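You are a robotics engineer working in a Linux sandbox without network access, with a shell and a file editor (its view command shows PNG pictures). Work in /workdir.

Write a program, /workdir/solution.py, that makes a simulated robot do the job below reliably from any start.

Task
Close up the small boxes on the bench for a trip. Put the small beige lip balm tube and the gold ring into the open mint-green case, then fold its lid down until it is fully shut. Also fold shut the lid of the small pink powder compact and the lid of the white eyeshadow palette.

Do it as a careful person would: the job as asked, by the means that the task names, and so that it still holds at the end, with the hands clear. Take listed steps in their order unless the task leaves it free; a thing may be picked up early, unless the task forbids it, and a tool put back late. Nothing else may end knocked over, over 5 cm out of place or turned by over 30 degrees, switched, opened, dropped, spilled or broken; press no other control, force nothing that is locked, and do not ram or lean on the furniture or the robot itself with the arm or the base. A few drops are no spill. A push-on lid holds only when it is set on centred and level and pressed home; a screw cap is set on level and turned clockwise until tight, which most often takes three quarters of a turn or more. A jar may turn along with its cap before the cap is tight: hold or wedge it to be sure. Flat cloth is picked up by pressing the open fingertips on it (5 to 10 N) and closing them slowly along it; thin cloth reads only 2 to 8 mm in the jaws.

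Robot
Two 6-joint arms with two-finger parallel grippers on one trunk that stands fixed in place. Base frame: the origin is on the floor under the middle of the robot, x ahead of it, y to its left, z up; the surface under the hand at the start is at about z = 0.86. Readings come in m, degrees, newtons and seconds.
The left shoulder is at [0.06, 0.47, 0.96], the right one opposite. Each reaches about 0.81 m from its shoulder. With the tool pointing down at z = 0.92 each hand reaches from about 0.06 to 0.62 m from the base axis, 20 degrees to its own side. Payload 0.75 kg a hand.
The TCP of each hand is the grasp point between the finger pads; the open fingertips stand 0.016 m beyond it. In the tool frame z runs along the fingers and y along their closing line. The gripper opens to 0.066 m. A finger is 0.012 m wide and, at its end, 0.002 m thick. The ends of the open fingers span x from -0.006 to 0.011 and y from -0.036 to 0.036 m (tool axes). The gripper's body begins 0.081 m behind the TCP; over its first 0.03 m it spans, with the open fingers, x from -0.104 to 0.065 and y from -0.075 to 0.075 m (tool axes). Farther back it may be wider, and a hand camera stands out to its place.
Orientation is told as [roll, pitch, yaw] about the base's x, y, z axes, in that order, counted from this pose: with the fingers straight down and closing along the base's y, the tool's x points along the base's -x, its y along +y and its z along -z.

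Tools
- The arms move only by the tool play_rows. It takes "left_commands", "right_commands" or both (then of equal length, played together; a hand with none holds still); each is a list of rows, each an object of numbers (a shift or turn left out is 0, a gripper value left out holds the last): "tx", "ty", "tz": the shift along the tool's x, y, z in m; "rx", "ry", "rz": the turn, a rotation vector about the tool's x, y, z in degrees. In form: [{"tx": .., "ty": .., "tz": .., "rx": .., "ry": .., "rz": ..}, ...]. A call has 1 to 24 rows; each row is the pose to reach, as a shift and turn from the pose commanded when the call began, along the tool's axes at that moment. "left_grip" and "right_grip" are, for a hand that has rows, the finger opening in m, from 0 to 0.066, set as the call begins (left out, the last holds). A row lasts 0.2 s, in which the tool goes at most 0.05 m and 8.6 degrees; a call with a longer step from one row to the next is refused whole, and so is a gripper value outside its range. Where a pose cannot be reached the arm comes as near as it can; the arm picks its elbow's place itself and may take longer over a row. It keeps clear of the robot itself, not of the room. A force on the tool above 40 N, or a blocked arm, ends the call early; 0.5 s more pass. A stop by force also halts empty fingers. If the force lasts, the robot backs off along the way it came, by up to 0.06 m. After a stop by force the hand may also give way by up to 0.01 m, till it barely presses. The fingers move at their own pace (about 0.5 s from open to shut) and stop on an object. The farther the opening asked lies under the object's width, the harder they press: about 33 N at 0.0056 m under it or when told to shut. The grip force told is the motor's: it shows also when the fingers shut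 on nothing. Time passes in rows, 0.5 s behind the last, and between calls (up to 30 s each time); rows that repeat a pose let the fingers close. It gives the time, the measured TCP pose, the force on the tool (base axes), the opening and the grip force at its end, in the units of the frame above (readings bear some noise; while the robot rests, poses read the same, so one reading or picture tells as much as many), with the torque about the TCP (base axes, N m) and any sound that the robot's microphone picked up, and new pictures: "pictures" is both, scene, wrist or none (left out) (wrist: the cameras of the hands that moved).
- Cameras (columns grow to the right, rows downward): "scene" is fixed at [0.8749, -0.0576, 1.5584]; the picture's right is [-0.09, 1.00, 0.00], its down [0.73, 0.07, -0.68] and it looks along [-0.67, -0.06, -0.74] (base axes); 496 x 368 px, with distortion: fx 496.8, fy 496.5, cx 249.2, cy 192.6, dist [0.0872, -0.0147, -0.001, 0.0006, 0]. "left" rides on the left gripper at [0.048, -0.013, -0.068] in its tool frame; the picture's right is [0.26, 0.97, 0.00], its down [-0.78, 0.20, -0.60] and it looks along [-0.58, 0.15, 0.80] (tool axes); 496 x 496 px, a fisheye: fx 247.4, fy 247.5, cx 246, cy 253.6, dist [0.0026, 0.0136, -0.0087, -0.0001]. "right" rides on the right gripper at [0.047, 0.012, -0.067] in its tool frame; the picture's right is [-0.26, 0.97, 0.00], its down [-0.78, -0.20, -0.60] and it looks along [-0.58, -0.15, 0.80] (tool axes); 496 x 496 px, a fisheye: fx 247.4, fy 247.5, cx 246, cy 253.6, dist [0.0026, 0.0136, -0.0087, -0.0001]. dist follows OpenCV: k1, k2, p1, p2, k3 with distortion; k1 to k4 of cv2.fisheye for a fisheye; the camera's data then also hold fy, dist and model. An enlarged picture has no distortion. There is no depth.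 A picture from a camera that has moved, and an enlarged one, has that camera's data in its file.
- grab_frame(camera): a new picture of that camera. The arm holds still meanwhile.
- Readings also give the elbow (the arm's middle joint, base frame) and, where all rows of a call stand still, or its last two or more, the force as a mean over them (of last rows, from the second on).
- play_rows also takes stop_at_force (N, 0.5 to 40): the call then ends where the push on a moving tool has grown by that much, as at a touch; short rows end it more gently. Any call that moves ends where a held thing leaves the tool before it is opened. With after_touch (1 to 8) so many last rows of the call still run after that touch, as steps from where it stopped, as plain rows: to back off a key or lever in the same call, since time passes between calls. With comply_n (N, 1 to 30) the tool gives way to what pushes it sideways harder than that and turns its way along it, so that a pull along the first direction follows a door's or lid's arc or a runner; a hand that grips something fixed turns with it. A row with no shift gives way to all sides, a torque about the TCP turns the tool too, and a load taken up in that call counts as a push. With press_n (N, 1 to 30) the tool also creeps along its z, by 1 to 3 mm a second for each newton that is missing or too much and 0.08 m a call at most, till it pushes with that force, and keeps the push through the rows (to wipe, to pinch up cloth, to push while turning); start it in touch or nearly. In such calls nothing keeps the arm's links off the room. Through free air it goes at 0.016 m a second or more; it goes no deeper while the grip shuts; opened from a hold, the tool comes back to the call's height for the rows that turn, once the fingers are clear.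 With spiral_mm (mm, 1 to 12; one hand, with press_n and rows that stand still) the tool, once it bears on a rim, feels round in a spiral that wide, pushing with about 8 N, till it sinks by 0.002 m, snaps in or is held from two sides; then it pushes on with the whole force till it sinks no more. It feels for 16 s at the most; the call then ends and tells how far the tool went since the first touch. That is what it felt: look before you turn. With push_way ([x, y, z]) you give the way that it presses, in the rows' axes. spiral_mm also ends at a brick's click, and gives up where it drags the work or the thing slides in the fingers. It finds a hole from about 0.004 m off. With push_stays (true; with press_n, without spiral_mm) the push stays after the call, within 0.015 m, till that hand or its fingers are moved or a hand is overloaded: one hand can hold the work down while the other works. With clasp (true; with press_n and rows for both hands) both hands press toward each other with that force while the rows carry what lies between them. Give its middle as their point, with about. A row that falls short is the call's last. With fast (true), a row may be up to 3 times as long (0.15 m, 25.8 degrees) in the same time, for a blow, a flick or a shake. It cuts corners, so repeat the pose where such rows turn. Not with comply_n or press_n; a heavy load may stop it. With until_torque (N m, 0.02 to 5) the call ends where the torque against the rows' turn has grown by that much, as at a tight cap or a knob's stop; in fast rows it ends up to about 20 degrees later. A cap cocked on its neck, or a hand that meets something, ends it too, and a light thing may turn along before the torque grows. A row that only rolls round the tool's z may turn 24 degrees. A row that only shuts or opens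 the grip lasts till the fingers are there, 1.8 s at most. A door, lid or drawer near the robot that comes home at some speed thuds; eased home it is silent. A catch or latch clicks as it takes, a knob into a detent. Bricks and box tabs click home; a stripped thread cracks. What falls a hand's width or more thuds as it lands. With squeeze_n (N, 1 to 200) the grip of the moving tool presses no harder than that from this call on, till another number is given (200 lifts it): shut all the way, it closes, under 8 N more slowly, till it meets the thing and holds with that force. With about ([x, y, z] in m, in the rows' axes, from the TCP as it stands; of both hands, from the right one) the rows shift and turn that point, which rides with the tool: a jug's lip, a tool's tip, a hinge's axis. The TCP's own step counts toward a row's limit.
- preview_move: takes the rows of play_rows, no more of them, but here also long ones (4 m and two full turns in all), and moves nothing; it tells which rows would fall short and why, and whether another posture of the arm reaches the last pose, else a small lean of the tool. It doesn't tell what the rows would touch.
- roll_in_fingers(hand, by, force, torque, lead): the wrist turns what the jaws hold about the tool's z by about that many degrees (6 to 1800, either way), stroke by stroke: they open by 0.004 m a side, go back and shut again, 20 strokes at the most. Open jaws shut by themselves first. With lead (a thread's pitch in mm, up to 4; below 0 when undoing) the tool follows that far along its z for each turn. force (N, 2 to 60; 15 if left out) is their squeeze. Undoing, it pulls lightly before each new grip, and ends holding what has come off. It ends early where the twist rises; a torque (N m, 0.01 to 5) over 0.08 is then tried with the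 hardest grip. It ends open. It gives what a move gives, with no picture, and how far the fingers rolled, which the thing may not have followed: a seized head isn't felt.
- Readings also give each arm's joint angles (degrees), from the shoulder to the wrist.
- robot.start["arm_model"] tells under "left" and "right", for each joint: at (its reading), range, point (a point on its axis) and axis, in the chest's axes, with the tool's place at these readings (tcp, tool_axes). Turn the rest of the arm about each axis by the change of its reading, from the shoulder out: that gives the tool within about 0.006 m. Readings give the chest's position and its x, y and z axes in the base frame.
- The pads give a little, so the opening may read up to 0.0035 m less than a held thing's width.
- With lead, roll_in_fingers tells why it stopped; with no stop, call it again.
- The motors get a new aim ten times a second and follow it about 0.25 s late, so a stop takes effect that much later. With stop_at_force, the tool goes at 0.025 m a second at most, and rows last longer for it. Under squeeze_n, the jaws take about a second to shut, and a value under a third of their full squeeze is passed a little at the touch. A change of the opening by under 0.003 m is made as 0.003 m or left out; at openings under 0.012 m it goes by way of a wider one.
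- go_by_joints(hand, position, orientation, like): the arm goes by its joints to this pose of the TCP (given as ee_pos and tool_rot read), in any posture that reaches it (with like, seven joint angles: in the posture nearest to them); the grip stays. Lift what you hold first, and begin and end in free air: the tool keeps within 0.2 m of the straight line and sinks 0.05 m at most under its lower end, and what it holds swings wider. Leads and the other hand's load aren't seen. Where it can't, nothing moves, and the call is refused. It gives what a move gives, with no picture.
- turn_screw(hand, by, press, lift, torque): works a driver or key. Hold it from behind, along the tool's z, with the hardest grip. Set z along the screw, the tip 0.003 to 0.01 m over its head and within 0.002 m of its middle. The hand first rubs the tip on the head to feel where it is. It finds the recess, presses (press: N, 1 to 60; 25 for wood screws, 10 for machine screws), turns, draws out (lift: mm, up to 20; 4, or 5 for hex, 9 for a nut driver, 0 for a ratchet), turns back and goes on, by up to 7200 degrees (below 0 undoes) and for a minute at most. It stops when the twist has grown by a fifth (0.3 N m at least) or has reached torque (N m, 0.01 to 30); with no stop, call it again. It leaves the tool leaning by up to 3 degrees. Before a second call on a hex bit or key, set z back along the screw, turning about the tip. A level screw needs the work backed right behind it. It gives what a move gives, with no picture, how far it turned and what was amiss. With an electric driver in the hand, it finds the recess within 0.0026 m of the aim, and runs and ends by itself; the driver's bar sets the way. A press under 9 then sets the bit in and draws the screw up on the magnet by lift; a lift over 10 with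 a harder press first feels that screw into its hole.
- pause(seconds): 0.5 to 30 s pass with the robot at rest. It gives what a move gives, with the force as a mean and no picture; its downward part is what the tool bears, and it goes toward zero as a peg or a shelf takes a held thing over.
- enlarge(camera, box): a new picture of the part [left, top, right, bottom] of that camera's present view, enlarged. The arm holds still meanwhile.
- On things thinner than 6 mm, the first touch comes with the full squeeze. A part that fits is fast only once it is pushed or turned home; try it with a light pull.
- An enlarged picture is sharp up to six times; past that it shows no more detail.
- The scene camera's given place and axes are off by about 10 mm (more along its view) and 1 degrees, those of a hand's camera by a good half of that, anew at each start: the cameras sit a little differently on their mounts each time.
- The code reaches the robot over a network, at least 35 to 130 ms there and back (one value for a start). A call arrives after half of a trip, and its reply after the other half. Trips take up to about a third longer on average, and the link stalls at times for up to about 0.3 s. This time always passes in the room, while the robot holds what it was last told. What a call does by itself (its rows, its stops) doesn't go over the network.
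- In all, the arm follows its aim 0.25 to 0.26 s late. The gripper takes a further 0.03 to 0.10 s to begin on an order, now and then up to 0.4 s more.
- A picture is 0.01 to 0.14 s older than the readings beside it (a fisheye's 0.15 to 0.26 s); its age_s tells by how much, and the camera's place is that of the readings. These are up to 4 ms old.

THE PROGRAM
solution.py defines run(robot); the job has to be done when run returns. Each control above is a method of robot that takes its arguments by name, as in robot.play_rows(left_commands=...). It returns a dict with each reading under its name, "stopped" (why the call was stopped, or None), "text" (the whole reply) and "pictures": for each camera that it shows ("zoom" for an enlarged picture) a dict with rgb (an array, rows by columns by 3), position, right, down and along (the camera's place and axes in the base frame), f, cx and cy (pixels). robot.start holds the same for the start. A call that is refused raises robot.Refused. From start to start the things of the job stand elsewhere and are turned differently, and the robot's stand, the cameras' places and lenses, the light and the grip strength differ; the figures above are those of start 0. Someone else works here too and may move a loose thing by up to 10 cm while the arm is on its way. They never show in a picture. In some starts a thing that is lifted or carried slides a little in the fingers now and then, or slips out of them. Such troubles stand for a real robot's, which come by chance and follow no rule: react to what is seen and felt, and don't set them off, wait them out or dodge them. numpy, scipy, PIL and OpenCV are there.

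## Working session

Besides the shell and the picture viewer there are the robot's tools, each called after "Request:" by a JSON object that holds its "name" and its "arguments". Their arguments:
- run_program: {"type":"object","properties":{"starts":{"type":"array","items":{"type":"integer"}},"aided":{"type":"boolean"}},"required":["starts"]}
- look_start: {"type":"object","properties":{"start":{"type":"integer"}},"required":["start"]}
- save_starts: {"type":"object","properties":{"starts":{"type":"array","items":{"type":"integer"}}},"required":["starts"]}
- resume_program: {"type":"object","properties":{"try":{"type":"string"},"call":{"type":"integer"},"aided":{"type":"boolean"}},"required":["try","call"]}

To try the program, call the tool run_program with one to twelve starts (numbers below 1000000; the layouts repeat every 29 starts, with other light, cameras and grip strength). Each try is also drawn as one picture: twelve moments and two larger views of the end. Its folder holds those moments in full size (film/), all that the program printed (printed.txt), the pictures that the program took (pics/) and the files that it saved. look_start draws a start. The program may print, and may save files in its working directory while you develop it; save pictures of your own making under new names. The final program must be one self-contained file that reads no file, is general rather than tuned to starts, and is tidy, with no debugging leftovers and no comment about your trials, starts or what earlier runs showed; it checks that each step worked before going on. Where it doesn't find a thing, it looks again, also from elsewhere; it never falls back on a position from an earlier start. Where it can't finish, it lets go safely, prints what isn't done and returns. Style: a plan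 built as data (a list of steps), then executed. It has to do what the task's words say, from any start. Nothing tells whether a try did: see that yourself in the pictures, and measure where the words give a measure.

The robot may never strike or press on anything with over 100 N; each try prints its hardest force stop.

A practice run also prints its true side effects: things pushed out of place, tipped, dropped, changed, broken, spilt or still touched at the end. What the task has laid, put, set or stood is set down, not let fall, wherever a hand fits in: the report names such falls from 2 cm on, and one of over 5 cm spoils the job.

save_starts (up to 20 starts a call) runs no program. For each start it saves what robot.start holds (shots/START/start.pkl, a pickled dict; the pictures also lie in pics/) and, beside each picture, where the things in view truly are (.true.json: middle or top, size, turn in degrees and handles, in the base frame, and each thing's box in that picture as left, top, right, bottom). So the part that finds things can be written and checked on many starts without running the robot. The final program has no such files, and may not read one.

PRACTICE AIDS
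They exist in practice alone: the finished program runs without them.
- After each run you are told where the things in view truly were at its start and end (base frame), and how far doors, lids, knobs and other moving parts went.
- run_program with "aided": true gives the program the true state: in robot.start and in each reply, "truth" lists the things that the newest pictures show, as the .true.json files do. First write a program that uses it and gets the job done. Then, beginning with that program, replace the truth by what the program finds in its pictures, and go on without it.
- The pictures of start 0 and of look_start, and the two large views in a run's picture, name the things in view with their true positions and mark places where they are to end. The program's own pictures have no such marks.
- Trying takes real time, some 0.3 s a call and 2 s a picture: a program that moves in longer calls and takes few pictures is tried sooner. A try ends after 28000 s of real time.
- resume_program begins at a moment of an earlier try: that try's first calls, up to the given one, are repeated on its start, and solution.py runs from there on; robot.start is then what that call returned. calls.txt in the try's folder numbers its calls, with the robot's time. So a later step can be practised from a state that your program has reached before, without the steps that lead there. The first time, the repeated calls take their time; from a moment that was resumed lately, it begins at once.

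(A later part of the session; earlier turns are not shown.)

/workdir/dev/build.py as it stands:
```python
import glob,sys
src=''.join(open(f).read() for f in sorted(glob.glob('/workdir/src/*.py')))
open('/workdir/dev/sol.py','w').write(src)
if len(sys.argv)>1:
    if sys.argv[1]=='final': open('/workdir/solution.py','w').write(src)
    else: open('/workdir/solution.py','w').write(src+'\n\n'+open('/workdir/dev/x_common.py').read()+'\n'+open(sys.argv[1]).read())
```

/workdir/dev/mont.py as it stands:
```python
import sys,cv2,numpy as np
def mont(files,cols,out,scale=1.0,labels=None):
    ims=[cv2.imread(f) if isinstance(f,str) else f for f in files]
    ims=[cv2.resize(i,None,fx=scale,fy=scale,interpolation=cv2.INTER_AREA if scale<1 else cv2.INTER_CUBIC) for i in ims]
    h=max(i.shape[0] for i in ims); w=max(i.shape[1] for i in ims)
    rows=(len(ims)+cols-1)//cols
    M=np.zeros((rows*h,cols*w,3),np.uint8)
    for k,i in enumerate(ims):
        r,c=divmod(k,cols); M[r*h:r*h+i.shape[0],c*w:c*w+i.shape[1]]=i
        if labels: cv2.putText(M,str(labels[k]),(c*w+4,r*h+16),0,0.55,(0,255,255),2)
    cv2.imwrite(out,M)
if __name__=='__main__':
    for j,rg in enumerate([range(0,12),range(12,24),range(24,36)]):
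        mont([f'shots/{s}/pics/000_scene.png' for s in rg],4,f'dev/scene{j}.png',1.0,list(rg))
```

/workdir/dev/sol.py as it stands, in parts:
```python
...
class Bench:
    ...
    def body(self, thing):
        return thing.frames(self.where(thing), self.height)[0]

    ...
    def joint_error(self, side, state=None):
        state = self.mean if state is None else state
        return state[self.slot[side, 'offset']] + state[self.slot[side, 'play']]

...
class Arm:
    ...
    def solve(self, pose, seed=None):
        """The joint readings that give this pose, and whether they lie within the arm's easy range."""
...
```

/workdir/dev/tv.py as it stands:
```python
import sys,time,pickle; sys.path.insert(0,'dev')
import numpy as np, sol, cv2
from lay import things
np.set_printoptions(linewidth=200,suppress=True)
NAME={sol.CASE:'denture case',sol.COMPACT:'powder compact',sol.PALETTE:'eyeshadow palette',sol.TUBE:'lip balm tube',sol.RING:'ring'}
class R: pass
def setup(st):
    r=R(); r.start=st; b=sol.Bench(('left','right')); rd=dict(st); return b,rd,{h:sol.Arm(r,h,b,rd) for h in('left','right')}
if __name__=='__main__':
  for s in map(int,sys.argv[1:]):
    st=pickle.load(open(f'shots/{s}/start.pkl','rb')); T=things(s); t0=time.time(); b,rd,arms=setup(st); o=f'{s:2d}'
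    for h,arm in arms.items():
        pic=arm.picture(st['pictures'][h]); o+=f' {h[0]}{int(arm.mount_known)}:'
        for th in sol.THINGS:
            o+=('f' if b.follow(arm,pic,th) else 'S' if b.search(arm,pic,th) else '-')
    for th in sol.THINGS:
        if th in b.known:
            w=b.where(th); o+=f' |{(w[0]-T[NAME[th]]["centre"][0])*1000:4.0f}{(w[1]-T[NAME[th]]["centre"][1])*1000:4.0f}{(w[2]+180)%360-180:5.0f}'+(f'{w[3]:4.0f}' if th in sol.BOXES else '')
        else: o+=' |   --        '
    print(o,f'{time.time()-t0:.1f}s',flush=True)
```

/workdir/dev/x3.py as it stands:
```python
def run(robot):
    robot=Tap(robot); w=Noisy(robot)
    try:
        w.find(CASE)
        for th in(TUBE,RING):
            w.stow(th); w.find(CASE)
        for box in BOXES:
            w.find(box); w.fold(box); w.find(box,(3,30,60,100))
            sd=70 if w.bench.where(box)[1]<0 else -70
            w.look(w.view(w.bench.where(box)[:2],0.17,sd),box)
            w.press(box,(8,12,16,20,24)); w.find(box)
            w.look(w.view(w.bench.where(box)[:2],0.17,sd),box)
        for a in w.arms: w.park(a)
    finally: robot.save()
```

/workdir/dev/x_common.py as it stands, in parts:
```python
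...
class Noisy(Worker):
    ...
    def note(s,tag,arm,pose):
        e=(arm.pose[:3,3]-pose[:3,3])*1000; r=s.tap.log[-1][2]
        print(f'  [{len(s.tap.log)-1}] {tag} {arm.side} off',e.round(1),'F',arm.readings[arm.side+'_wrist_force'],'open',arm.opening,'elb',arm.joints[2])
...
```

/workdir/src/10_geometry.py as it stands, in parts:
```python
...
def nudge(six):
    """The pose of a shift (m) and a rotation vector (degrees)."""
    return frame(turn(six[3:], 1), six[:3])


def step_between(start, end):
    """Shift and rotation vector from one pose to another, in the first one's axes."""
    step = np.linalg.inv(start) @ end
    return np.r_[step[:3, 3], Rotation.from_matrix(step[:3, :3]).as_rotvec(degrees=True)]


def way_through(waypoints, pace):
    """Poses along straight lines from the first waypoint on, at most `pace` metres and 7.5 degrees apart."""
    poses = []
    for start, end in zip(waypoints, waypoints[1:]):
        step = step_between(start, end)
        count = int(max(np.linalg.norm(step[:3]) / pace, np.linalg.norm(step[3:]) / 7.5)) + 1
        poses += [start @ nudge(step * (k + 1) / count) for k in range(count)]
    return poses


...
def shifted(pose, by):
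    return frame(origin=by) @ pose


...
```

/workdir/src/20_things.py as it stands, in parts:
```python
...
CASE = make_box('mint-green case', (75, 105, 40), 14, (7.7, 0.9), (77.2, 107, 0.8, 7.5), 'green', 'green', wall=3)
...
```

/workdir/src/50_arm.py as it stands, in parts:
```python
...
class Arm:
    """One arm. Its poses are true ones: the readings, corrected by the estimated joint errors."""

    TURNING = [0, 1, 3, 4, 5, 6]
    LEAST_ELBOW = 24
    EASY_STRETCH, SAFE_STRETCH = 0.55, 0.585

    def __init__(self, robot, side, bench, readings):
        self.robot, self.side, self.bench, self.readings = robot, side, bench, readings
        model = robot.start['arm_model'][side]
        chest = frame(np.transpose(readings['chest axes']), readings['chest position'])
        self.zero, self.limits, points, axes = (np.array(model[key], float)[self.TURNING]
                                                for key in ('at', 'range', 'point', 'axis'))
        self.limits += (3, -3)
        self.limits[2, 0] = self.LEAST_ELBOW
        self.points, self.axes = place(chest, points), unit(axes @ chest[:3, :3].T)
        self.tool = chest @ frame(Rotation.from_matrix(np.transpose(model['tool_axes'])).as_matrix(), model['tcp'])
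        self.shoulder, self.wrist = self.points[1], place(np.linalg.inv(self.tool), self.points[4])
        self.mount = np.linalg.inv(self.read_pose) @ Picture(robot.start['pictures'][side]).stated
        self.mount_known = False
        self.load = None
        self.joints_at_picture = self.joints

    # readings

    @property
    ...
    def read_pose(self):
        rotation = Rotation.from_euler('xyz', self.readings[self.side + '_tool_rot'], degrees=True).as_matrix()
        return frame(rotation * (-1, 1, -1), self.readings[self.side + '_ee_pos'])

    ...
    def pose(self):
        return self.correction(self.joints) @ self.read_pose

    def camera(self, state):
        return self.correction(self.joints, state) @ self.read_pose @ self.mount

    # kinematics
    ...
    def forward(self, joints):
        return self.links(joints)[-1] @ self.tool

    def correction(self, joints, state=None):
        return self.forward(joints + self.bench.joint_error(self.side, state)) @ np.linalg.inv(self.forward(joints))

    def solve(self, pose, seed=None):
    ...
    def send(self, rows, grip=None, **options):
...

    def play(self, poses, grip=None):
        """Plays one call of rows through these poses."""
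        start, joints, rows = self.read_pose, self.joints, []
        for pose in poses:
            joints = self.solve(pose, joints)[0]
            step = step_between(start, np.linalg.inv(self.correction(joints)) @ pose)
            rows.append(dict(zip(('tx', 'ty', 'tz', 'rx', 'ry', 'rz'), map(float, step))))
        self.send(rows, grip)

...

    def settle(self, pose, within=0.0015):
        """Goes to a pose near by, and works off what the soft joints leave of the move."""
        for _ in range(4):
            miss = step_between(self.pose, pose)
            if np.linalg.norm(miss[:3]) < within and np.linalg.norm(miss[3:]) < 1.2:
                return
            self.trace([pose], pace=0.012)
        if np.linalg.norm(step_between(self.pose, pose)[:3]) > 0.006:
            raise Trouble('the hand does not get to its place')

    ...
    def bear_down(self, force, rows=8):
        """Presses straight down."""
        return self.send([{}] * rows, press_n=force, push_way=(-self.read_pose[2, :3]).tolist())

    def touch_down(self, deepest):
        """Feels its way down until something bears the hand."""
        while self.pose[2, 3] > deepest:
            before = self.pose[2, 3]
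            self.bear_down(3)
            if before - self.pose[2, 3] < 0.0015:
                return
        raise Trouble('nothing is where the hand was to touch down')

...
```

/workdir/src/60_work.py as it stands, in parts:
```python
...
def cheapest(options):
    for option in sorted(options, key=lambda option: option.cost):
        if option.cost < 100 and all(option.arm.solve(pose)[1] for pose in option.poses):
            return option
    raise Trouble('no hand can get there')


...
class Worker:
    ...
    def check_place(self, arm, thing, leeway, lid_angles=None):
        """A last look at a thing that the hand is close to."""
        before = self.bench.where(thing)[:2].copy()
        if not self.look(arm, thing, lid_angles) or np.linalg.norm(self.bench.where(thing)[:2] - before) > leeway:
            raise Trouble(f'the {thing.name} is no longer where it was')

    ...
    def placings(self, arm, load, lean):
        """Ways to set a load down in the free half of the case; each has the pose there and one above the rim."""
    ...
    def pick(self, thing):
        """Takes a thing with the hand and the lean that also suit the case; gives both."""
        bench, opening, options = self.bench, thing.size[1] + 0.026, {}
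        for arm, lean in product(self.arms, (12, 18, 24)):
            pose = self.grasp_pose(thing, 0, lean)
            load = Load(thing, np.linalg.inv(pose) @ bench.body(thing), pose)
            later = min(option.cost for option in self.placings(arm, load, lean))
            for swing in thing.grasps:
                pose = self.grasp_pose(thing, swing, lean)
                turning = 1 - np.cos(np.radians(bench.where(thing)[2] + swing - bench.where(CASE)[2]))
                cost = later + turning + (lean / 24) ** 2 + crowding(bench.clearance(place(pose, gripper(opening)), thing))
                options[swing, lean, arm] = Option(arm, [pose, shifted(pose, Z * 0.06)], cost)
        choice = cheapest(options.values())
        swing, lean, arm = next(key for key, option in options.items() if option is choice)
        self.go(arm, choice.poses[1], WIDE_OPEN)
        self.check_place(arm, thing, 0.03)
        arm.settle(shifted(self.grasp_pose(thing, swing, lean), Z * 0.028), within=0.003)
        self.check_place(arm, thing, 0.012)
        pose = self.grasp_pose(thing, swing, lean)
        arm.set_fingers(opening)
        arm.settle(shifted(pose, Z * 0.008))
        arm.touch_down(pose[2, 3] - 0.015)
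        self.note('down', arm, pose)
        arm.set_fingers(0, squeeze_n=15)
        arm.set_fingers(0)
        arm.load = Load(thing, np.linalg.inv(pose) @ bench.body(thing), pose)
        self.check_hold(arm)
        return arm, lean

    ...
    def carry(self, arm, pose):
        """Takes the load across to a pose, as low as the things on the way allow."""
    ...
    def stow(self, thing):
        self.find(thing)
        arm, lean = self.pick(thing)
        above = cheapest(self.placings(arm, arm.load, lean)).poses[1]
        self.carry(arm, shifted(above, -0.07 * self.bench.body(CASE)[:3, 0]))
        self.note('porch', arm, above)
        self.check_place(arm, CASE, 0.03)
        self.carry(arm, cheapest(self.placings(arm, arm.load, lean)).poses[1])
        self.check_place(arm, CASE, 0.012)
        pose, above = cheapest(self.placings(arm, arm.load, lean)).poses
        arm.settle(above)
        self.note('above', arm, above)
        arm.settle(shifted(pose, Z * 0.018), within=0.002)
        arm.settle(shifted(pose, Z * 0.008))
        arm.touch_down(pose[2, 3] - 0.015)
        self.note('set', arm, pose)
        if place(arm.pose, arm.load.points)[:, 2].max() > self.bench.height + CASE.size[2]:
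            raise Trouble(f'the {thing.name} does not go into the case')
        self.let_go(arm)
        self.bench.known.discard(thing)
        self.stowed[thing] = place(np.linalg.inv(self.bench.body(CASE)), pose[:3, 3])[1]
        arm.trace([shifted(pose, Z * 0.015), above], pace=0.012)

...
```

View /workdir/dev/m.png

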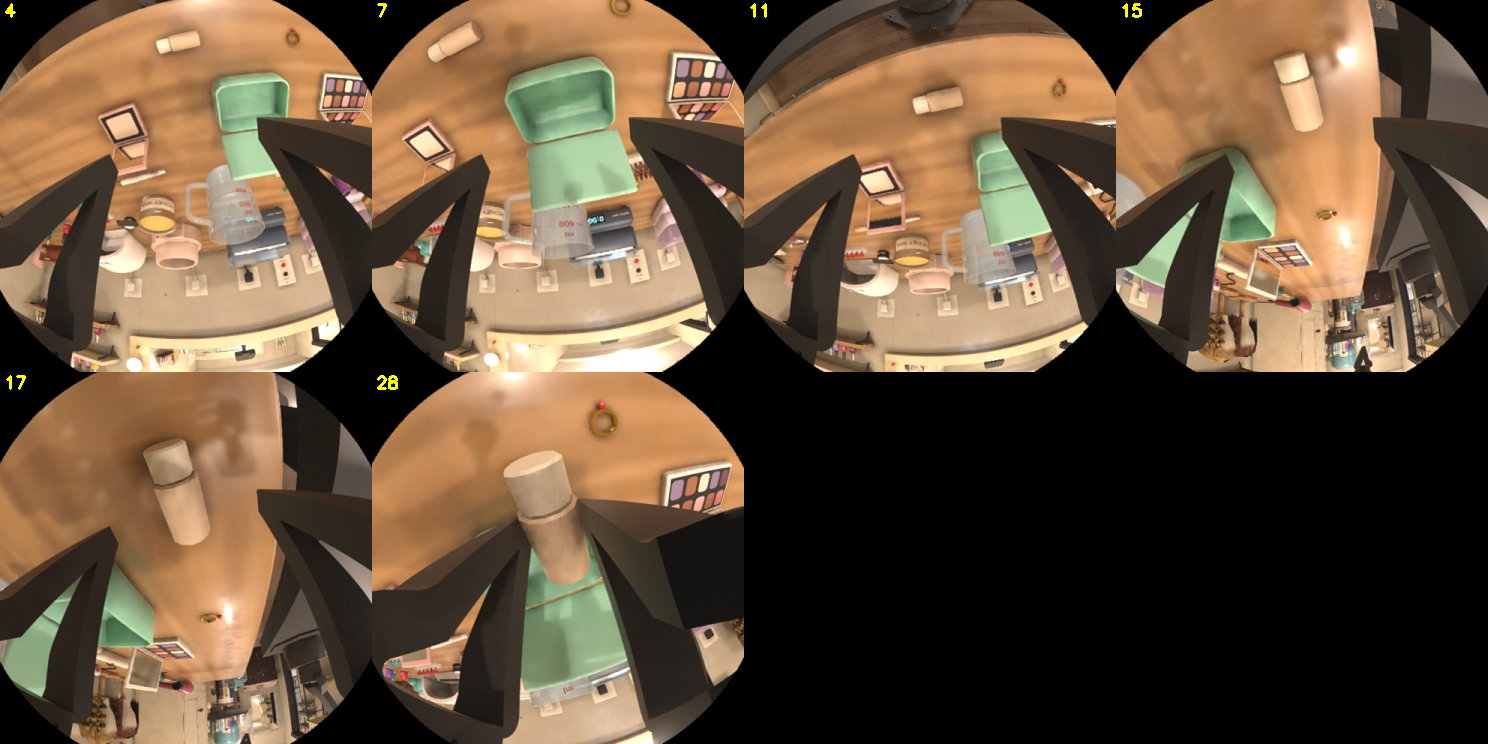

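```bash
cd /workdir; python3 dev/build.py; cat dev/tr.py | head -40; python3 - <<'E'
import pickle
log=pickle.load(open('runs/010_start3/log.pkl','rb'))
for k in (21,22,23): print(log[k][0],{a:(b if 'commands' not in a else len(b)) for a,b in log[k][1].items()}); print(log[k][2]['text']); print([x for x in log[k][2]])
print(log[28][2]['text'])
E
cat runs/010_start3/calls.txt | cut -c1-150
```

```text
"""offline: fresh search of every thing in every logged picture"""
import sys,time,pickle,glob,copy; sys.path.insert(0,'dev')
import numpy as np, sol, cv2
from tv import NAME,setup
np.set_printoptions(linewidth=200,suppress=True)
HD={sol.CASE:90,sol.COMPACT:90,sol.PALETTE:90,sol.TUBE:0,sol.RING:270}
LID={sol.CASE:'denture case lid',sol.COMPACT:'pink powder compact lid',sol.PALETTE:'white eyeshadow palette lid'}
def wrap(a,p=360): return (a+p/2)%p-p/2
def frames(run):
    """yields (call no, side, shot, readings, truth)"""
    log=pickle.load(open(run+'/log.pkl','rb')); st=log[0][2]; b,rd,arms=setup(st); T={}
    for h,a in arms.items(): a.picture(st['pictures'][h])
    for k,(n,kw,r) in enumerate(log):
        for t in r.get('truth') or []: T[t['name']]=t
        if n=='grab_frame':
            if kw['camera'] in arms: yield k,b,arms[kw['camera']],r['pictures'][kw['camera']],T
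        else: rd.update(r)
def true_where(T,th):
    t=T[NAME[th]]; return np.array([*t['centre'][:2],t['yaw']+HD[th],T[LID[th]]['now'] if th in LID else 0])
def reset(b): b.__init__(('left','right'))
if __name__=='__main__':
  tot={}
  for run in sys.argv[1:]:
    o=run[-10:]; t0=time.time()
    for k,b,arm,shot,T in frames(run):
        reset(b); pic=arm.picture(shot); o+=f' {k}:'
        for th in sol.THINGS:
            w=true_where(T,th); keep=b.mean.copy(); b.mean[b.slot[th]]=w; vis=b.in_view(arm,pic,th); b.mean=keep
            m,c,kn=b.mean.copy(),b.cov.copy(),set(b.known)
            if b.search(arm,pic,th):
                e=b.where(th)-w; good=np.linalg.norm(e[:2])<0.045 and abs(wrap(e[2],180 if th is sol.TUBE else 360))<(25 if th is sol.RING else 12) and (th not in LID or abs(e[3])<10)
                ch='+' if good else 'X'
                if not good: b.mean,b.cov,b.known=m,c,kn; print('  wrong',run,k,th.name,e.round(3))
            else: ch='m' if vis>0.9 else '.'
            o+=ch; tot[th.name,ch]=tot.get((th.name,ch),0)+1
    print(o,f'{time.time()-t0:.0f}s',flush=True)
  print({th.name[:8]:''.join(f'{c}{tot.get((th.name,c),0)} ' for c in '+mX') for th in sol.THINGS})
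play_rows {'right_commands': 8, 'press_n': 3, 'push_way': [0.226651307436855, -0.010199266063757872, 0.9739225635587896]}
clock: 39.1
left_ee_pos: [0.2784, 0.4293, 1.099]
left_tool_rot: [-0.8, 0.4, 0.2]
left_wrist_force: [3.9, -0.7, 1.0]
left_mean force: [3.0, -0.72, 0.54]
left_wrist_torque: [0.05, 0.05, 0.03]
left_opening: 0.0661
left_finger_force: 0.1
left_joint angles: [9.8, -25.2, 0.0, 107.1, 0.9, 98.4, 10.1]
left_elbow: [-0.013, 0.4829, 1.2571]
right_ee_pos: [0.301, -0.0813, 0.8793]
right_tool_rot: [0.4, -13.3, 88.0]
right_wrist_force: [-7.4, -7.7, 7.3]
right_mean force: [-1.27, -1.89, 7.51]
right_wrist_torque: [0.13, -0.04, 0.07]
right_opening: 0.0491
right_finger_force: 0.6
right_joint angles: [54.9, 19.9, 0.0, 99.7, 9.9, 49.9, -38.8]
right_elbow: [0.1511, -0.341, 1.222]
right joints allow a turn about the tool's z of: [210.0, -130.0]
chest position: [-0.0002, -0.0, 0.96]
chest axes: [[1.0, 0.0, 0.0001], [0.0, 1.0, 0.0], [-0.0001, 0.0, 1.0]]
['stopped', 'text', 'clock', 'left_ee_pos', 'left_tool_rot', 'left_wrist_force', 'left_mean force', 'left_wrist_torque', 'left_opening', 'left_finger_force', 'left_joint angles', 'left_elbow', 'right_ee_pos', 'right_tool_rot', 'right_wrist_force', 'right_mean force', 'right_wrist_torque', 'right_opening', 'right_finger_force', 'right_joint angles', 'right_elbow', "right joints allow a turn about the tool's z of", 'chest position', 'chest axes', 'truth', 'pictures']
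play_rows {'right_commands': 8, 'press_n': 3, 'push_way': [0.23004973718810443, -0.006794015027333691, 0.9731551570944341]}
clock: 41.2
left_ee_pos: [0.2783, 0.4293, 1.0991]
left_tool_rot: [-0.8, 0.4, 0.2]
left_wrist_force: [2.8, -1.8, 0.1]
left_mean force: [2.85, -0.89, 0.57]
left_wrist_torque: [0.03, 0.04, 0.02]
left_opening: 0.0661
left_finger_force: 0.0
left_joint angles: [9.8, -25.2, 0.0, 107.1, 0.9, 98.4, 10.1]
left_elbow: [-0.013, 0.4829, 1.2571]
right_ee_pos: [0.301, -0.0813, 0.8792]
right_tool_rot: [0.5, -13.3, 87.9]
right_wrist_force: [-3.7, -4.3, 8.3]
right_mean force: [-3.95, -4.8, 8.22]
right_wrist_torque: [0.16, -0.12, 0.06]
right_opening: 0.0491
right_finger_force: 0.2
right_joint angles: [54.9, 19.9, 0.0, 99.7, 9.9, 49.9, -38.8]
right_elbow: [0.1511, -0.341, 1.222]
right joints allow a turn about the tool's z of: [210.0, -130.0]
chest position: [-0.0002, -0.0, 0.96]
chest axes: [[1.0, 0.0, 0.0001], [0.0, 1.0, 0.0], [-0.0001, 0.0, 1.0]]
['stopped', 'text', 'clock', 'left_ee_pos', 'left_tool_rot', 'left_wrist_force', 'left_mean force', 'left_wrist_torque', 'left_opening', 'left_finger_force', 'left_joint angles', 'left_elbow', 'right_ee_pos', 'right_tool_rot', 'right_wrist_force', 'right_mean force', 'right_wrist_torque', 'right_opening', 'right_finger_force', 'right_joint angles', 'right_elbow', "right joints allow a turn about the tool's z of", 'chest position', 'chest axes', 'truth', 'pictures']
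play_rows {'right_commands': 4, 'squeeze_n': 15, 'right_grip': 0.0}
clock: 44.0
left_ee_pos: [0.2783, 0.4293, 1.0991]
left_tool_rot: [-0.8, 0.4, 0.2]
left_wrist_force: [2.2, -1.1, 0.1]
left_mean force: [2.52, -0.66, 0.48]
left_wrist_torque: [0.03, 0.05, -0.02]
left_opening: 0.0661
left_finger_force: 0.0
left_joint angles: [9.8, -25.2, 0.0, 107.1, 0.9, 98.4, 10.1]
left_elbow: [-0.013, 0.4829, 1.2571]
right_ee_pos: [0.2969, -0.0809, 0.879]
right_tool_rot: [1.0, -13.0, 88.0]
right_wrist_force: [-3.7, -2.0, 9.0]
right_mean force: [-3.75, -2.2, 8.92]
right_wrist_torque: [-0.38, 0.33, 0.08]
right_opening: 0.022
right_finger_force: 13.0
right_joint angles: [55.3, 19.9, 0.0, 99.7, 10.2, 50.4, -38.7]
right_elbow: [0.1499, -0.3399, 1.2219]
right joints allow a turn about the tool's z of: [210.0, -130.0]
chest position: [-0.0002, -0.0, 0.96]
chest axes: [[1.0, 0.0, 0.0001], [0.0, 1.0, 0.0], [-0.0001, 0.0, 1.0]]
['stopped', 'text', 'clock', 'left_ee_pos', 'left_tool_rot', 'left_wrist_force', 'left_mean force', 'left_wrist_torque', 'left_opening', 'left_finger_force', 'left_joint angles', 'left_elbow', 'right_ee_pos', 'right_tool_rot', 'right_wrist_force', 'right_mean force', 'right_wrist_torque', 'right_opening', 'right_finger_force', 'right_joint angles', 'right_elbow', "right joints allow a turn about the tool's z of", 'chest position', 'chest axes', 'truth', 'pictures']
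taken
1 2.7 s play_rows
2 3.9 s play_rows
3 4.7 s play_rows
4 4.7 s grab_frame
5 14.4 s play_rows
6 15.1 s play_rows
7 15.2 s grab_frame
8 18.9 s play_rows
9 20.8 s play_rows
10 21.6 s play_rows
11 21.6 s grab_frame
12 25.5 s play_rows
13 30.3 s play_rows
14 31.8 s play_rows
15 31.8 s grab_frame
16 33.4 s play_rows
17 33.5 s grab_frame
18 35.2 s play_rows
19 36.1 s play_rows
20 36.9 s play_rows
21 39.1 s play_rows
22 41.2 s play_rows
23 44.0 s play_rows
24 45.4 s play_rows
25 46.8 s play_rows
26 47.8 s play_rows
27 51.1 s play_rows
28 51.2 s grab_frame
```

```bash
cd /workdir; cat > dev/tf2.py <<'E'
import sys; sys.path.insert(0,'dev')
from tr import *
from scipy.optimize import minimize_scalar
for run in sys.argv[1:]:
    log=pickle.load(open(run+'/log.pkl','rb')); st=log[0][2]; b,rd,arms=setup(st); cmd={h:a.read_pose for h,a in arms.items()}; D={h:[] for h in arms}
    Q={h:a.solve(a.read_pose,a.joints)[0] for h,a in arms.items()}; Q0=dict(Q)
    for k,(n,kw,r) in enumerate(log):
        if n!='play_rows': continue
        h='left' if 'left_commands' in kw else 'right'; a=arms[h]; rd.update(r)
        if 'press_n' in kw or r['stopped'] or 'out of reach' in r['text']: cmd[h]=None
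        if cmd[h] is None: continue
        path=[]
        for row in kw[h+'_commands']:
            p=cmd[h]@sol.nudge(np.array([row.get(x,0) for x in('tx','ty','tz','rx','ry','rz')])); Q[h]=a.solve(p,Q[h])[0]; path.append(Q[h])
        cmd[h]=p; D[h].append((np.array(path),a.solve(a.read_pose,a.joints)[0]))
    for h,d in D.items():
        if len(d)<6: continue
        def res(f,j):
            q=Q0[h][j]; out=[]
            for path,read in d:
                for c in path[:,j]: q=np.clip(q,c-f,c+f)
                out.append(read[j]-q)
            out=np.array(out[1:]); return out-np.median(out)
        fs=[minimize_scalar(lambda f:np.abs(res(f,j)).mean(),bounds=(0,2),method='bounded').x for j in range(6)]
        print(run[5:],h[0],len(d),'f',np.round(fs,2),'res',np.round([res(f,j).std() for j,f in enumerate(fs)],2))
E
python3 dev/tf2.py runs/007* runs/010* runs/009* runs/008*
```

```text
007_start0 l 18 f [0.11 1.55 0.6  0.3  0.43 0.2 ] res [0.31 0.78 0.73 0.31 0.44 0.31]
007_start0 r 17 f [0.06 0.89 0.63 0.22 0.32 0.19] res [0.19 0.31 0.18 0.31 0.21 0.32]
007_start11 l 18 f [0.01 0.98 0.54 0.22 0.25 0.15] res [0.18 0.32 0.27 0.26 0.2  0.23]
007_start11 r 17 f [0.04 1.07 0.5  0.43 0.17 0.22] res [0.23 0.45 0.63 0.25 0.53 0.31]
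007_start16 l 18 f [0.07 0.65 0.62 0.07 0.22 0.11] res [0.16 0.25 0.28 0.23 0.27 0.18]
007_start16 r 17 f [0.1  1.05 0.65 0.29 0.23 0.12] res [0.4  0.44 0.47 0.34 0.31 0.43]
007_start18 l 18 f [0.14 0.81 0.45 0.34 0.22 0.25] res [0.21 0.32 0.23 0.28 0.18 0.23]
007_start18 r 17 f [0.18 0.95 0.34 0.53 0.4  0.1 ] res [0.31 0.25 0.42 0.36 0.3  0.35]
007_start22 l 18 f [0.02 1.22 0.42 0.25 0.32 0.22] res [0.32 0.52 0.38 0.32 0.26 0.43]
007_start22 r 17 f [0.07 0.99 0.49 0.24 0.4  0.16] res [0.24 0.3  0.27 0.36 0.28 0.36]
007_start3 l 18 f [0.   1.06 0.62 0.21 0.15 0.24] res [0.31 0.28 0.35 0.29 0.3  0.42]
007_start3 r 17 f [0.08 0.86 0.67 0.17 0.43 0.11] res [0.19 0.32 0.5  0.29 0.32 0.2 ]
007_start5 l 18 f [0.17 1.24 0.59 0.32 0.16 0.22] res [0.29 0.53 0.34 0.32 0.24 0.24]
007_start5 r 17 f [0.08 1.03 0.53 0.17 0.29 0.13] res [0.17 0.23 0.22 0.29 0.24 0.26]
007_start7 l 18 f [0.09 1.11 0.54 0.11 0.22 0.16] res [0.31 0.36 0.35 0.19 0.21 0.28]
007_start7 r 17 f [0.11 0.82 0.29 0.16 0.53 0.18] res [0.19 0.23 0.44 0.23 0.3  0.23]
010_start3 r 14 f [0.04 1.04 0.14 0.08 0.24 0.08] res [0.1  0.5  0.72 0.24 0.53 0.22]
009_start3 r 11 f [0.19 0.81 0.19 0.13 0.44 0.35] res [0.18 0.4  0.58 0.12 0.48 0.14]
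008_start3 l 13 f [0.18 0.97 0.34 0.13 0.22 0.13] res [0.22 0.43 0.61 0.19 0.4  0.25]
008_start3 r 10 f [0.06 0.94 0.17 0.2  0.42 0.23] res [0.52 0.52 0.71 0.24 0.48 0.51]
```

```bash
cd /workdir; python3 - <<'E'
import re
p='src/50_arm.py'; s=open(p).read()
s=s.replace("""    EASY_STRETCH, SAFE_STRETCH = 0.55, 0.585
""","""    EASY_STRETCH, SAFE_STRETCH = 0.55, 0.585
    FULL_LAG = np.array((0.1, 0.85, 0.5, 0.2, 0.3, 0.15))
""")
s=s.replace("""        self.joints_at_picture = self.joints

    # readings""","""        self.joints_at_picture = self.joints
        self.lag = np.zeros(6)

    # readings""")
s=s.replace("""    def correction(self, joints, state=None):
        return self.forward(joints + self.bench.joint_error(self.side, state)) @ np.linalg.inv(self.forward(joints))
""","""    def displacement(self, joints, change):
        return self.forward(joints + change) @ np.linalg.inv(self.forward(joints))
""")
s=s.replace("""        return self.correction(self.joints) @ self.read_pose

    def camera(self, state):
        return self.correction(self.joints, state) @ self.read_pose @ self.mount
""","""        return self.displacement(self.joints, self.bench.joint_error(self.side)) @ self.read_pose

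    def camera(self, state):
        return self.displacement(self.joints, self.bench.joint_error(self.side, state)) @ self.read_pose @ self.mount
""")
a=s.index("    def play(self, poses"); b=s.index("    def settle(")
s=s[:a]+'''    def drag(self, travel):
        """Friction makes each joint trail its aim, on the side that it came from."""
        self.lag = np.clip(self.lag + 8 * travel, -self.FULL_LAG, self.FULL_LAG)

    def trace(self, waypoints, pace=0.03, grip=None):
        """Goes straight from waypoint to waypoint, at most `pace` metres a row, aiming ahead by the joints' lag."""
        error, joints, aims = self.bench.joint_error(self.side), self.solve(self.pose, self.joints)[0], []
        for pose in [self.pose] + way_through([self.pose, *waypoints], pace):
            before, joints = joints, self.solve(pose, joints)[0]
            self.drag(joints - before)
            aims.append(self.displacement(joints + error, self.lag - error) @ pose)
        aims[1:] = way_through(aims, 0.045)
        for first in range(0, len(aims) - 1, 24):
            steps = [step_between(aims[first], aim).tolist() for aim in aims[first + 1:first + 25]]
            self.send([dict(zip(('tx', 'ty', 'tz', 'rx', 'ry', 'rz'), step)) for step in steps], grip)

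'''+s[b:]
s=s.replace("""        return self.send([{}] * rows, press_n=force, push_way=(-self.read_pose[2, :3]).tolist())
""","""        before = self.joints
        self.send([{}] * rows, press_n=force, push_way=(-self.read_pose[2, :3]).tolist())
        self.drag(self.joints - before)
""")
s=s.replace('''        """Feels its way down until something bears the hand."""
''','''        """Feels its way down until something bears the hand."""
        self.trace([shifted(self.pose, Z * -0.004)])
''')
open(p,'w').write(s)
p='src/60_work.py'; s=open(p).read()
s=s.replace("""        above = cheapest(self.placings(arm, arm.load, lean)).poses[1]
        self.carry(arm, shifted(above, -0.07 * self.bench.body(CASE)[:3, 0]))
        self.note('porch', arm, above)
        self.check_place(arm, CASE, 0.03)
        self.carry(arm, cheapest(self.placings(arm, arm.load, lean)).poses[1])
        self.check_place(arm, CASE, 0.012)
""","""        above = cheapest(self.placings(arm, arm.load, lean)).poses[1]
        self.carry(arm, above)
        self.note('carried', arm, above)
        self.check_place(arm, CASE, 0.02)
""")
s=s.replace("arm.settle(shifted(pose, Z * 0.008))","arm.settle(shifted(pose, Z * 0.012))")
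s=s.replace("        arm.settle(shifted(pose, Z * 0.018), within=0.002)\n","        arm.settle(shifted(pose, Z * 0.026), within=0.002)\n")
open(p,'w').write(s)
p='src/10_geometry.py'; s=open(p).read()
s=s.replace("at most `pace` metres and 7.5 degrees apart","at most `pace` metres and 8 degrees apart").replace("/ 7.5)) + 1","/ 8)) + 1")
open(p,'w').write(s)
p='dev/x_common.py'; s=open(p).read()
s+='''
_trace=Arm.trace
def trace(s,waypoints,pace=0.03,grip=None):
    p0=s.pose; _trace(s,waypoints,pace,grip); tap=s.robot
    tap.log[-1][2]['miss']=(np.round((waypoints[-1][:3,3]-p0[:3,3])*1000,1),np.round((s.pose[:3,3]-waypoints[-1][:3,3])*1000,1),np.linalg.norm(step_between(s.pose,waypoints[-1])[3:]).round(1))
Arm.trace=trace
'''
open(p,'w').write(s)
E
grep -n "correction" src/*.py dev/t[rv]*.py dev/rl.py; python3 dev/build.py dev/x3.py
cat > dev/miss.py <<'E'
import sys,glob,pickle
import numpy as np
for run in glob.glob('runs/'+sys.argv[1]):
    log=pickle.load(open(run+'/log.pkl','rb')); lo,hi=(map(int,sys.argv[2:4]) if len(sys.argv)>2 else (0,9999))
    for k,(n,kw,r) in enumerate(log):
        if not lo<=k<=hi or n!='play_rows': continue
        h='left' if 'left_commands' in kw else 'right'
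        print(k,h[0],len(kw[h+'_commands']),*(r['miss'] if 'miss' in r else (r[h+'_ee_pos'],{a:b for a,b in kw.items() if a in('press_n',h+'_grip')},r[h+'_opening'],r.get(h+'_mean force'))))
E
```

```text
(no output)
```

Request:
{"name": "run_program", "arguments": {"starts": [3], "aided": true}}

```text
start 3: the program crashed; ended at 55 s after 29 calls; force stops 0; side effects: lip balm is still touched; picture: runs/011_start3/film.png
truly, at the start (base frame, m): lip balm tube middle [0.3, -0.082, 0.87], turned -90.0 degrees; denture case middle [0.4, 0.0, 0.88], turned -90.0 degrees; ring middle [0.308, 0.08, 0.863], turned -90.0 degrees; denture case lid middle [0.448, 0.0, 0.938], turned to 100.0 degrees (shut 0.0, open 105.0); pink powder compact lid middle [0.439, -0.2, 0.901], turned to 100.0 degrees (shut 0.0, open 115.0); white eyeshadow palette lid middle [0.444, 0.2, 0.905], turned to 100.0 degrees (shut 0.0, open 115.0); powder compact middle [0.4, -0.2, 0.865], turned -90.0 degrees; eyeshadow palette middle [0.4, 0.2, 0.865], turned -90.0 degrees; measuring jug middle [0.568, -0.07, 0.925], turned -120.0 degrees; straightening brush middle [0.549, 0.175, 0.877], turned -84.0 degrees; straightening brush switch middle [0.544, 0.23, 0.89], slid to 0.0 (shut 0.0, open 0.012); gel brush middle [0.525, -0.245, 0.865], turned -86.0 degrees; honey wax tin middle [0.621, -0.244, 0.89], turned -110.0 degrees; pendant middle [0.655, 0.11, 0.864], turned 82.0 degrees
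truly, at the end (base frame, m): lip balm tube middle [0.4, 0.016, 0.917], turned -180.0 degrees; denture case middle [0.4, 0.0, 0.88], turned -90.0 degrees; ring middle [0.308, 0.08, 0.863], turned -90.0 degrees; denture case lid middle [0.448, 0.0, 0.938], turned to 100.0 degrees (shut 0.0, open 105.0); pink powder compact lid middle [0.439, -0.2, 0.901], turned to 100.0 degrees (shut 0.0, open 115.0); white eyeshadow palette lid middle [0.444, 0.2, 0.905], turned to 100.0 degrees (shut 0.0, open 115.0); measuring jug middle [0.568, -0.07, 0.925], turned -120.0 degrees; eyeshadow palette middle [0.4, 0.2, 0.865], turned -90.0 degrees; straightening brush middle [0.549, 0.175, 0.877], turned -84.0 degrees; powder compact middle [0.4, -0.2, 0.865], turned -90.0 degrees; straightening brush switch middle [0.544, 0.23, 0.89], slid to 0.0 (shut 0.0, open 0.012); pendant middle [0.655, 0.11, 0.864], turned 82.0 degrees; honey wax tin middle [0.621, -0.244, 0.89], turned -110.0 degrees; heated roller middle [0.67, 0.22, 0.891], turned -90.0 degrees; heated roller middle [0.65, 0.27, 0.891], turned -90.0 degrees; curling wand middle [0.545, 0.535, 0.877], turned 93.0 degrees
truly, parts that move: denture case lid turns from 0 (shut) to 105 (open) degrees: 100 at the start, 100 to 100 on the way, 100 at the end; pink powder compact lid turns from 0 (shut) to 115 (open) degrees: 100 at the start, 100 to 100 on the way, 100 at the end; white eyeshadow palette lid turns from 0 (shut) to 115 (open) degrees: 100 at the start, 100 to 100 on the way, 100 at the end; straightening brush switch slides from 0 (shut) to 12 (open) mm: 0 at the start, 0 to 0 on the way, 0 at the end
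[4] look right mint-gre ok h0.1 |den 3 -4 h-0 lid 98.9/100.0 |pow 2 -4 h-0 lid 100.6/100.0 |rin 6 -4 h180
[7] look right mint-gre ok h0.2 |den 3 -4 h0 lid 99.3/100.0
[11] look right lip balm ok h1.8 |lip 2 -7 h-90
[14] look right lip balm ok h2.2 |lip 0 -8 h-91
[17] look right lip balm ok h1.4 |lip -0 -8 h-91
[19] look right lip balm ok h1.1 |lip -0 -9 h-91
  [24] down right off [-0.8 -0.3  5.4] F [0.6, -1.1, 5.9] open 0.0491 elb 100.1
  [28] carried right off [0.1 0.7 3. ] F [-14.2, -20.8, -4.8] open 0.022 elb 55.4
[29] look right mint-gre NO h1.1 |den 2 -11 h-2 lid 100.0/100.0
Traceback (most recent call last):
  File "solution.py", line 1111, in run
    w.stow(th); w.find(CASE)
    ~~~~~~^^^^
  File "solution.py", line 996, in stow
    self.check_place(arm, CASE, 0.02)
    ~~~~~~~~~~~~~~~~^^^^^^^^^^^^^^^^^
  File "solution.py", line 917, in check_place
    raise Trouble(f'the {thing.name} is no longer where it was')
<run_path>.Trouble: the mint-green case is no longer where it was
```

```bash
cd /workdir; python3 dev/miss.py '011*'; python3 dev/rl.py '011*:29,19'
```

```text
1 l 10 [  8.7 320.6  13.7] [-2.2  4.9  0.3] 0.9
2 r 3 [51.1 13.2 -9.3] [-0.3  4.1 -1.9] 0.3
3 r 1 [ 0.3 -4.1  1.9] [ 1.   1.2 -3.5] 0.8
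5 r 3 [ 25.8  63.1 -36.8] [-1.7 -2.   6.3] 0.5
6 r 1 [  1.7   2.  -26.9] [ 1.6 -1.1 -0.7] 0.2
8 r 1 [ 0.   0.  13.4] [-0.5 -0.2 -1.3] 0.4
9 r 3 [-30.4 -60.2  42.5] [ 0.5  2.  -5.1] 0.4
10 r 1 [-0.5 -2.   5.1] [-0.  -0.8 -0.2] 0.2
12 r 4 [-56.1  -6.5 -33.8] [ 1.  -2.2  4.4] 0.6
13 r 1 [ -1.    2.2 -18.8] [-1.4  0.8  1.9] 0.2
15 r 21 [35.4 12.   6.5] [ 0.2 -0.8 -1.3] 0.4
16 r 4 [ -0.2   0.8 -96.3] [-0.9 -1.6  0.3] 0.2
18 r 3 [  0.2   1.9 -33.6] [0.1 0.3 0.5] 0.4
20 r 4 [0.3002, -0.0816, 0.9005] {'right_grip': 0.049} 0.049 [2.83, 2.42, 6.21]
21 r 2 [ -0.3   0.7 -14.5] [-0.3 -0.  -0.2] 0.1
22 r 1 [ 0.  0. -4.] [-0.2 -0.2  0. ] 0.2
23 r 8 [0.2992, -0.0816, 0.8793] {'press_n': 3} 0.049 [2.42, 1.7, 8.82]
24 r 8 [0.2992, -0.0816, 0.8793] {'press_n': 3} 0.0491 [1.72, 0.28, 8.72]
25 r 4 [0.2981, -0.0814, 0.8791] {'right_grip': 0.0} 0.022 [2.77, 3.0, 6.93]
26 r 4 [0.2981, -0.0814, 0.8791] {'right_grip': 0.0} 0.022 [3.66, 3.82, 8.52]
27 r 4 [ 0.   0.  45.4] [ 0.5 -0.9 -2. ] 0.4
28 r 13 [105.3  94.3   2. ] [0.1 0.7 3. ] 0.2
011*:29,19 19 lip balm tube vis 1.00 True [(0.7, [52, 44], [88, 50], [88, 50], 0.1, [0.0, 0.0, -0.019, 0.0])]
011*:29,19 29 mint-green case vis 0.35 False []
```

View /workdir/dev/m.png

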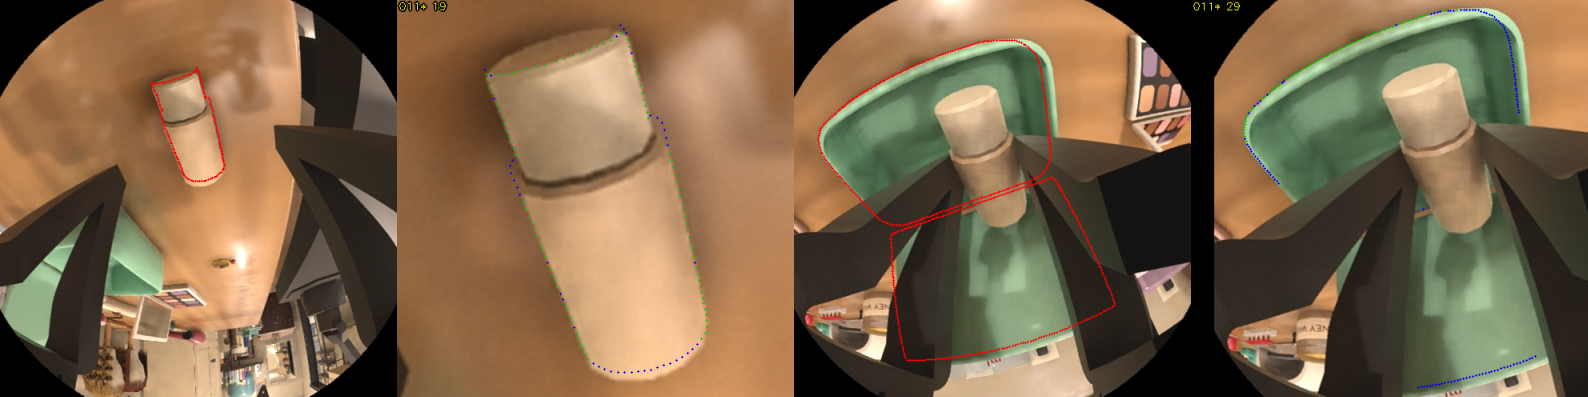

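```bash
cd /workdir; cat dev/tt2.py | head -60; python3 - <<'E'
import sys,pickle; sys.path.insert(0,'dev')
import numpy as np,cv2
from mont import mont
log=pickle.load(open('runs/011_start3/log.pkl','rb'))
ims=[]
for k,box in((19,(170,60,330,250)),(29,(150,90,330,300)),(17,(190,50,310,190)),(14,(160,90,290,200))):
    im=np.uint8(list(log[k][2]['pictures'].values())[0]['rgb'])[...,::-1]; c=im[box[1]:box[3],box[0]:box[2]]; s=600/max(c.shape[:2]); c=cv2.resize(c,None,fx=s,fy=s,interpolation=cv2.INTER_CUBIC); o=np.zeros((600,600,3),np.uint8); o[:c.shape[0],:c.shape[1]]=c[:600,:600]; ims.append(o)
mont(ims,4,'dev/m.png',0.7)
E
```

```text
import pickle,numpy as np,glob
np.set_printoptions(linewidth=220,suppress=True,precision=2)
R=sum((pickle.load(open(f,'rb')) for f in glob.glob('/tmp/tt*.pkl')),[])
def feat(r):
    sp,su=r['sp'],r['su']; m=np.median(sp,axis=1)
    return dict(share=r['share'],red=m[0],blue=m[1],light=m[2],even=np.sort(sp[2])[1]/sp[2].max(),bluesp=np.sort(sp[1])[-2]-np.sort(sp[1])[1],
      s_light_lo=np.sort(su[2])[2],s_light_hi=np.sort(su[2])[-2]/m[2],s_blue=np.sort(su[1])[-3]-m[1],s_bsd=np.sort(su[1])[-2]-np.sort(su[1])[1],s_rsd=np.sort(su[0])[-2]-np.sort(su[0])[1],s_red=np.median(su[0]))
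G=[feat(r) for r in R if r['good']]; B=[feat(r) for r in R if not r['good']]
print(len(G),len(B))
for k in G[0]: print(k.ljust(11),np.percentile([g[k] for g in G],(0,2,10,50,90,98,100)),'   ',np.percentile([g[k] for g in B],(0,2,10,50,90,98,100)))
for r in R:
    if r['run'].startswith('008') and r['k'] in(11,32): print(r['good'],r['k'],{k:round(float(v),2) for k,v in feat(r).items()})
import sys; sys.path.insert(0,'dev')
from mont import mont
def wood(r):
    sp,su=r['sp'],r['su']; m=np.median(sp,axis=1)
    return ((su[1]<m[1]-0.05)&(su[0]>m[0]+0.04)).mean()
def ok(r): f=feat(r); return f['even']>0.7 and f['bluesp']<0.22 and 0.08<f['blue']<0.45 and f['light']>1.1 and f['share']>0.7
print('good',np.sort([wood(r) for r in R if r['good'] and ok(r)])); print('bad',sorted([(round(float(wood(r)),2),round(float(r['share']),2),int(r['n'])) for r in R if not r['good'] and ok(r)]))
mont([r['im'] for r in R if not r['good'] and ok(r)]+[r['im'] for r in R if r['good'] and ok(r) and wood(r)<0.8],10,'dev/m.png')
```

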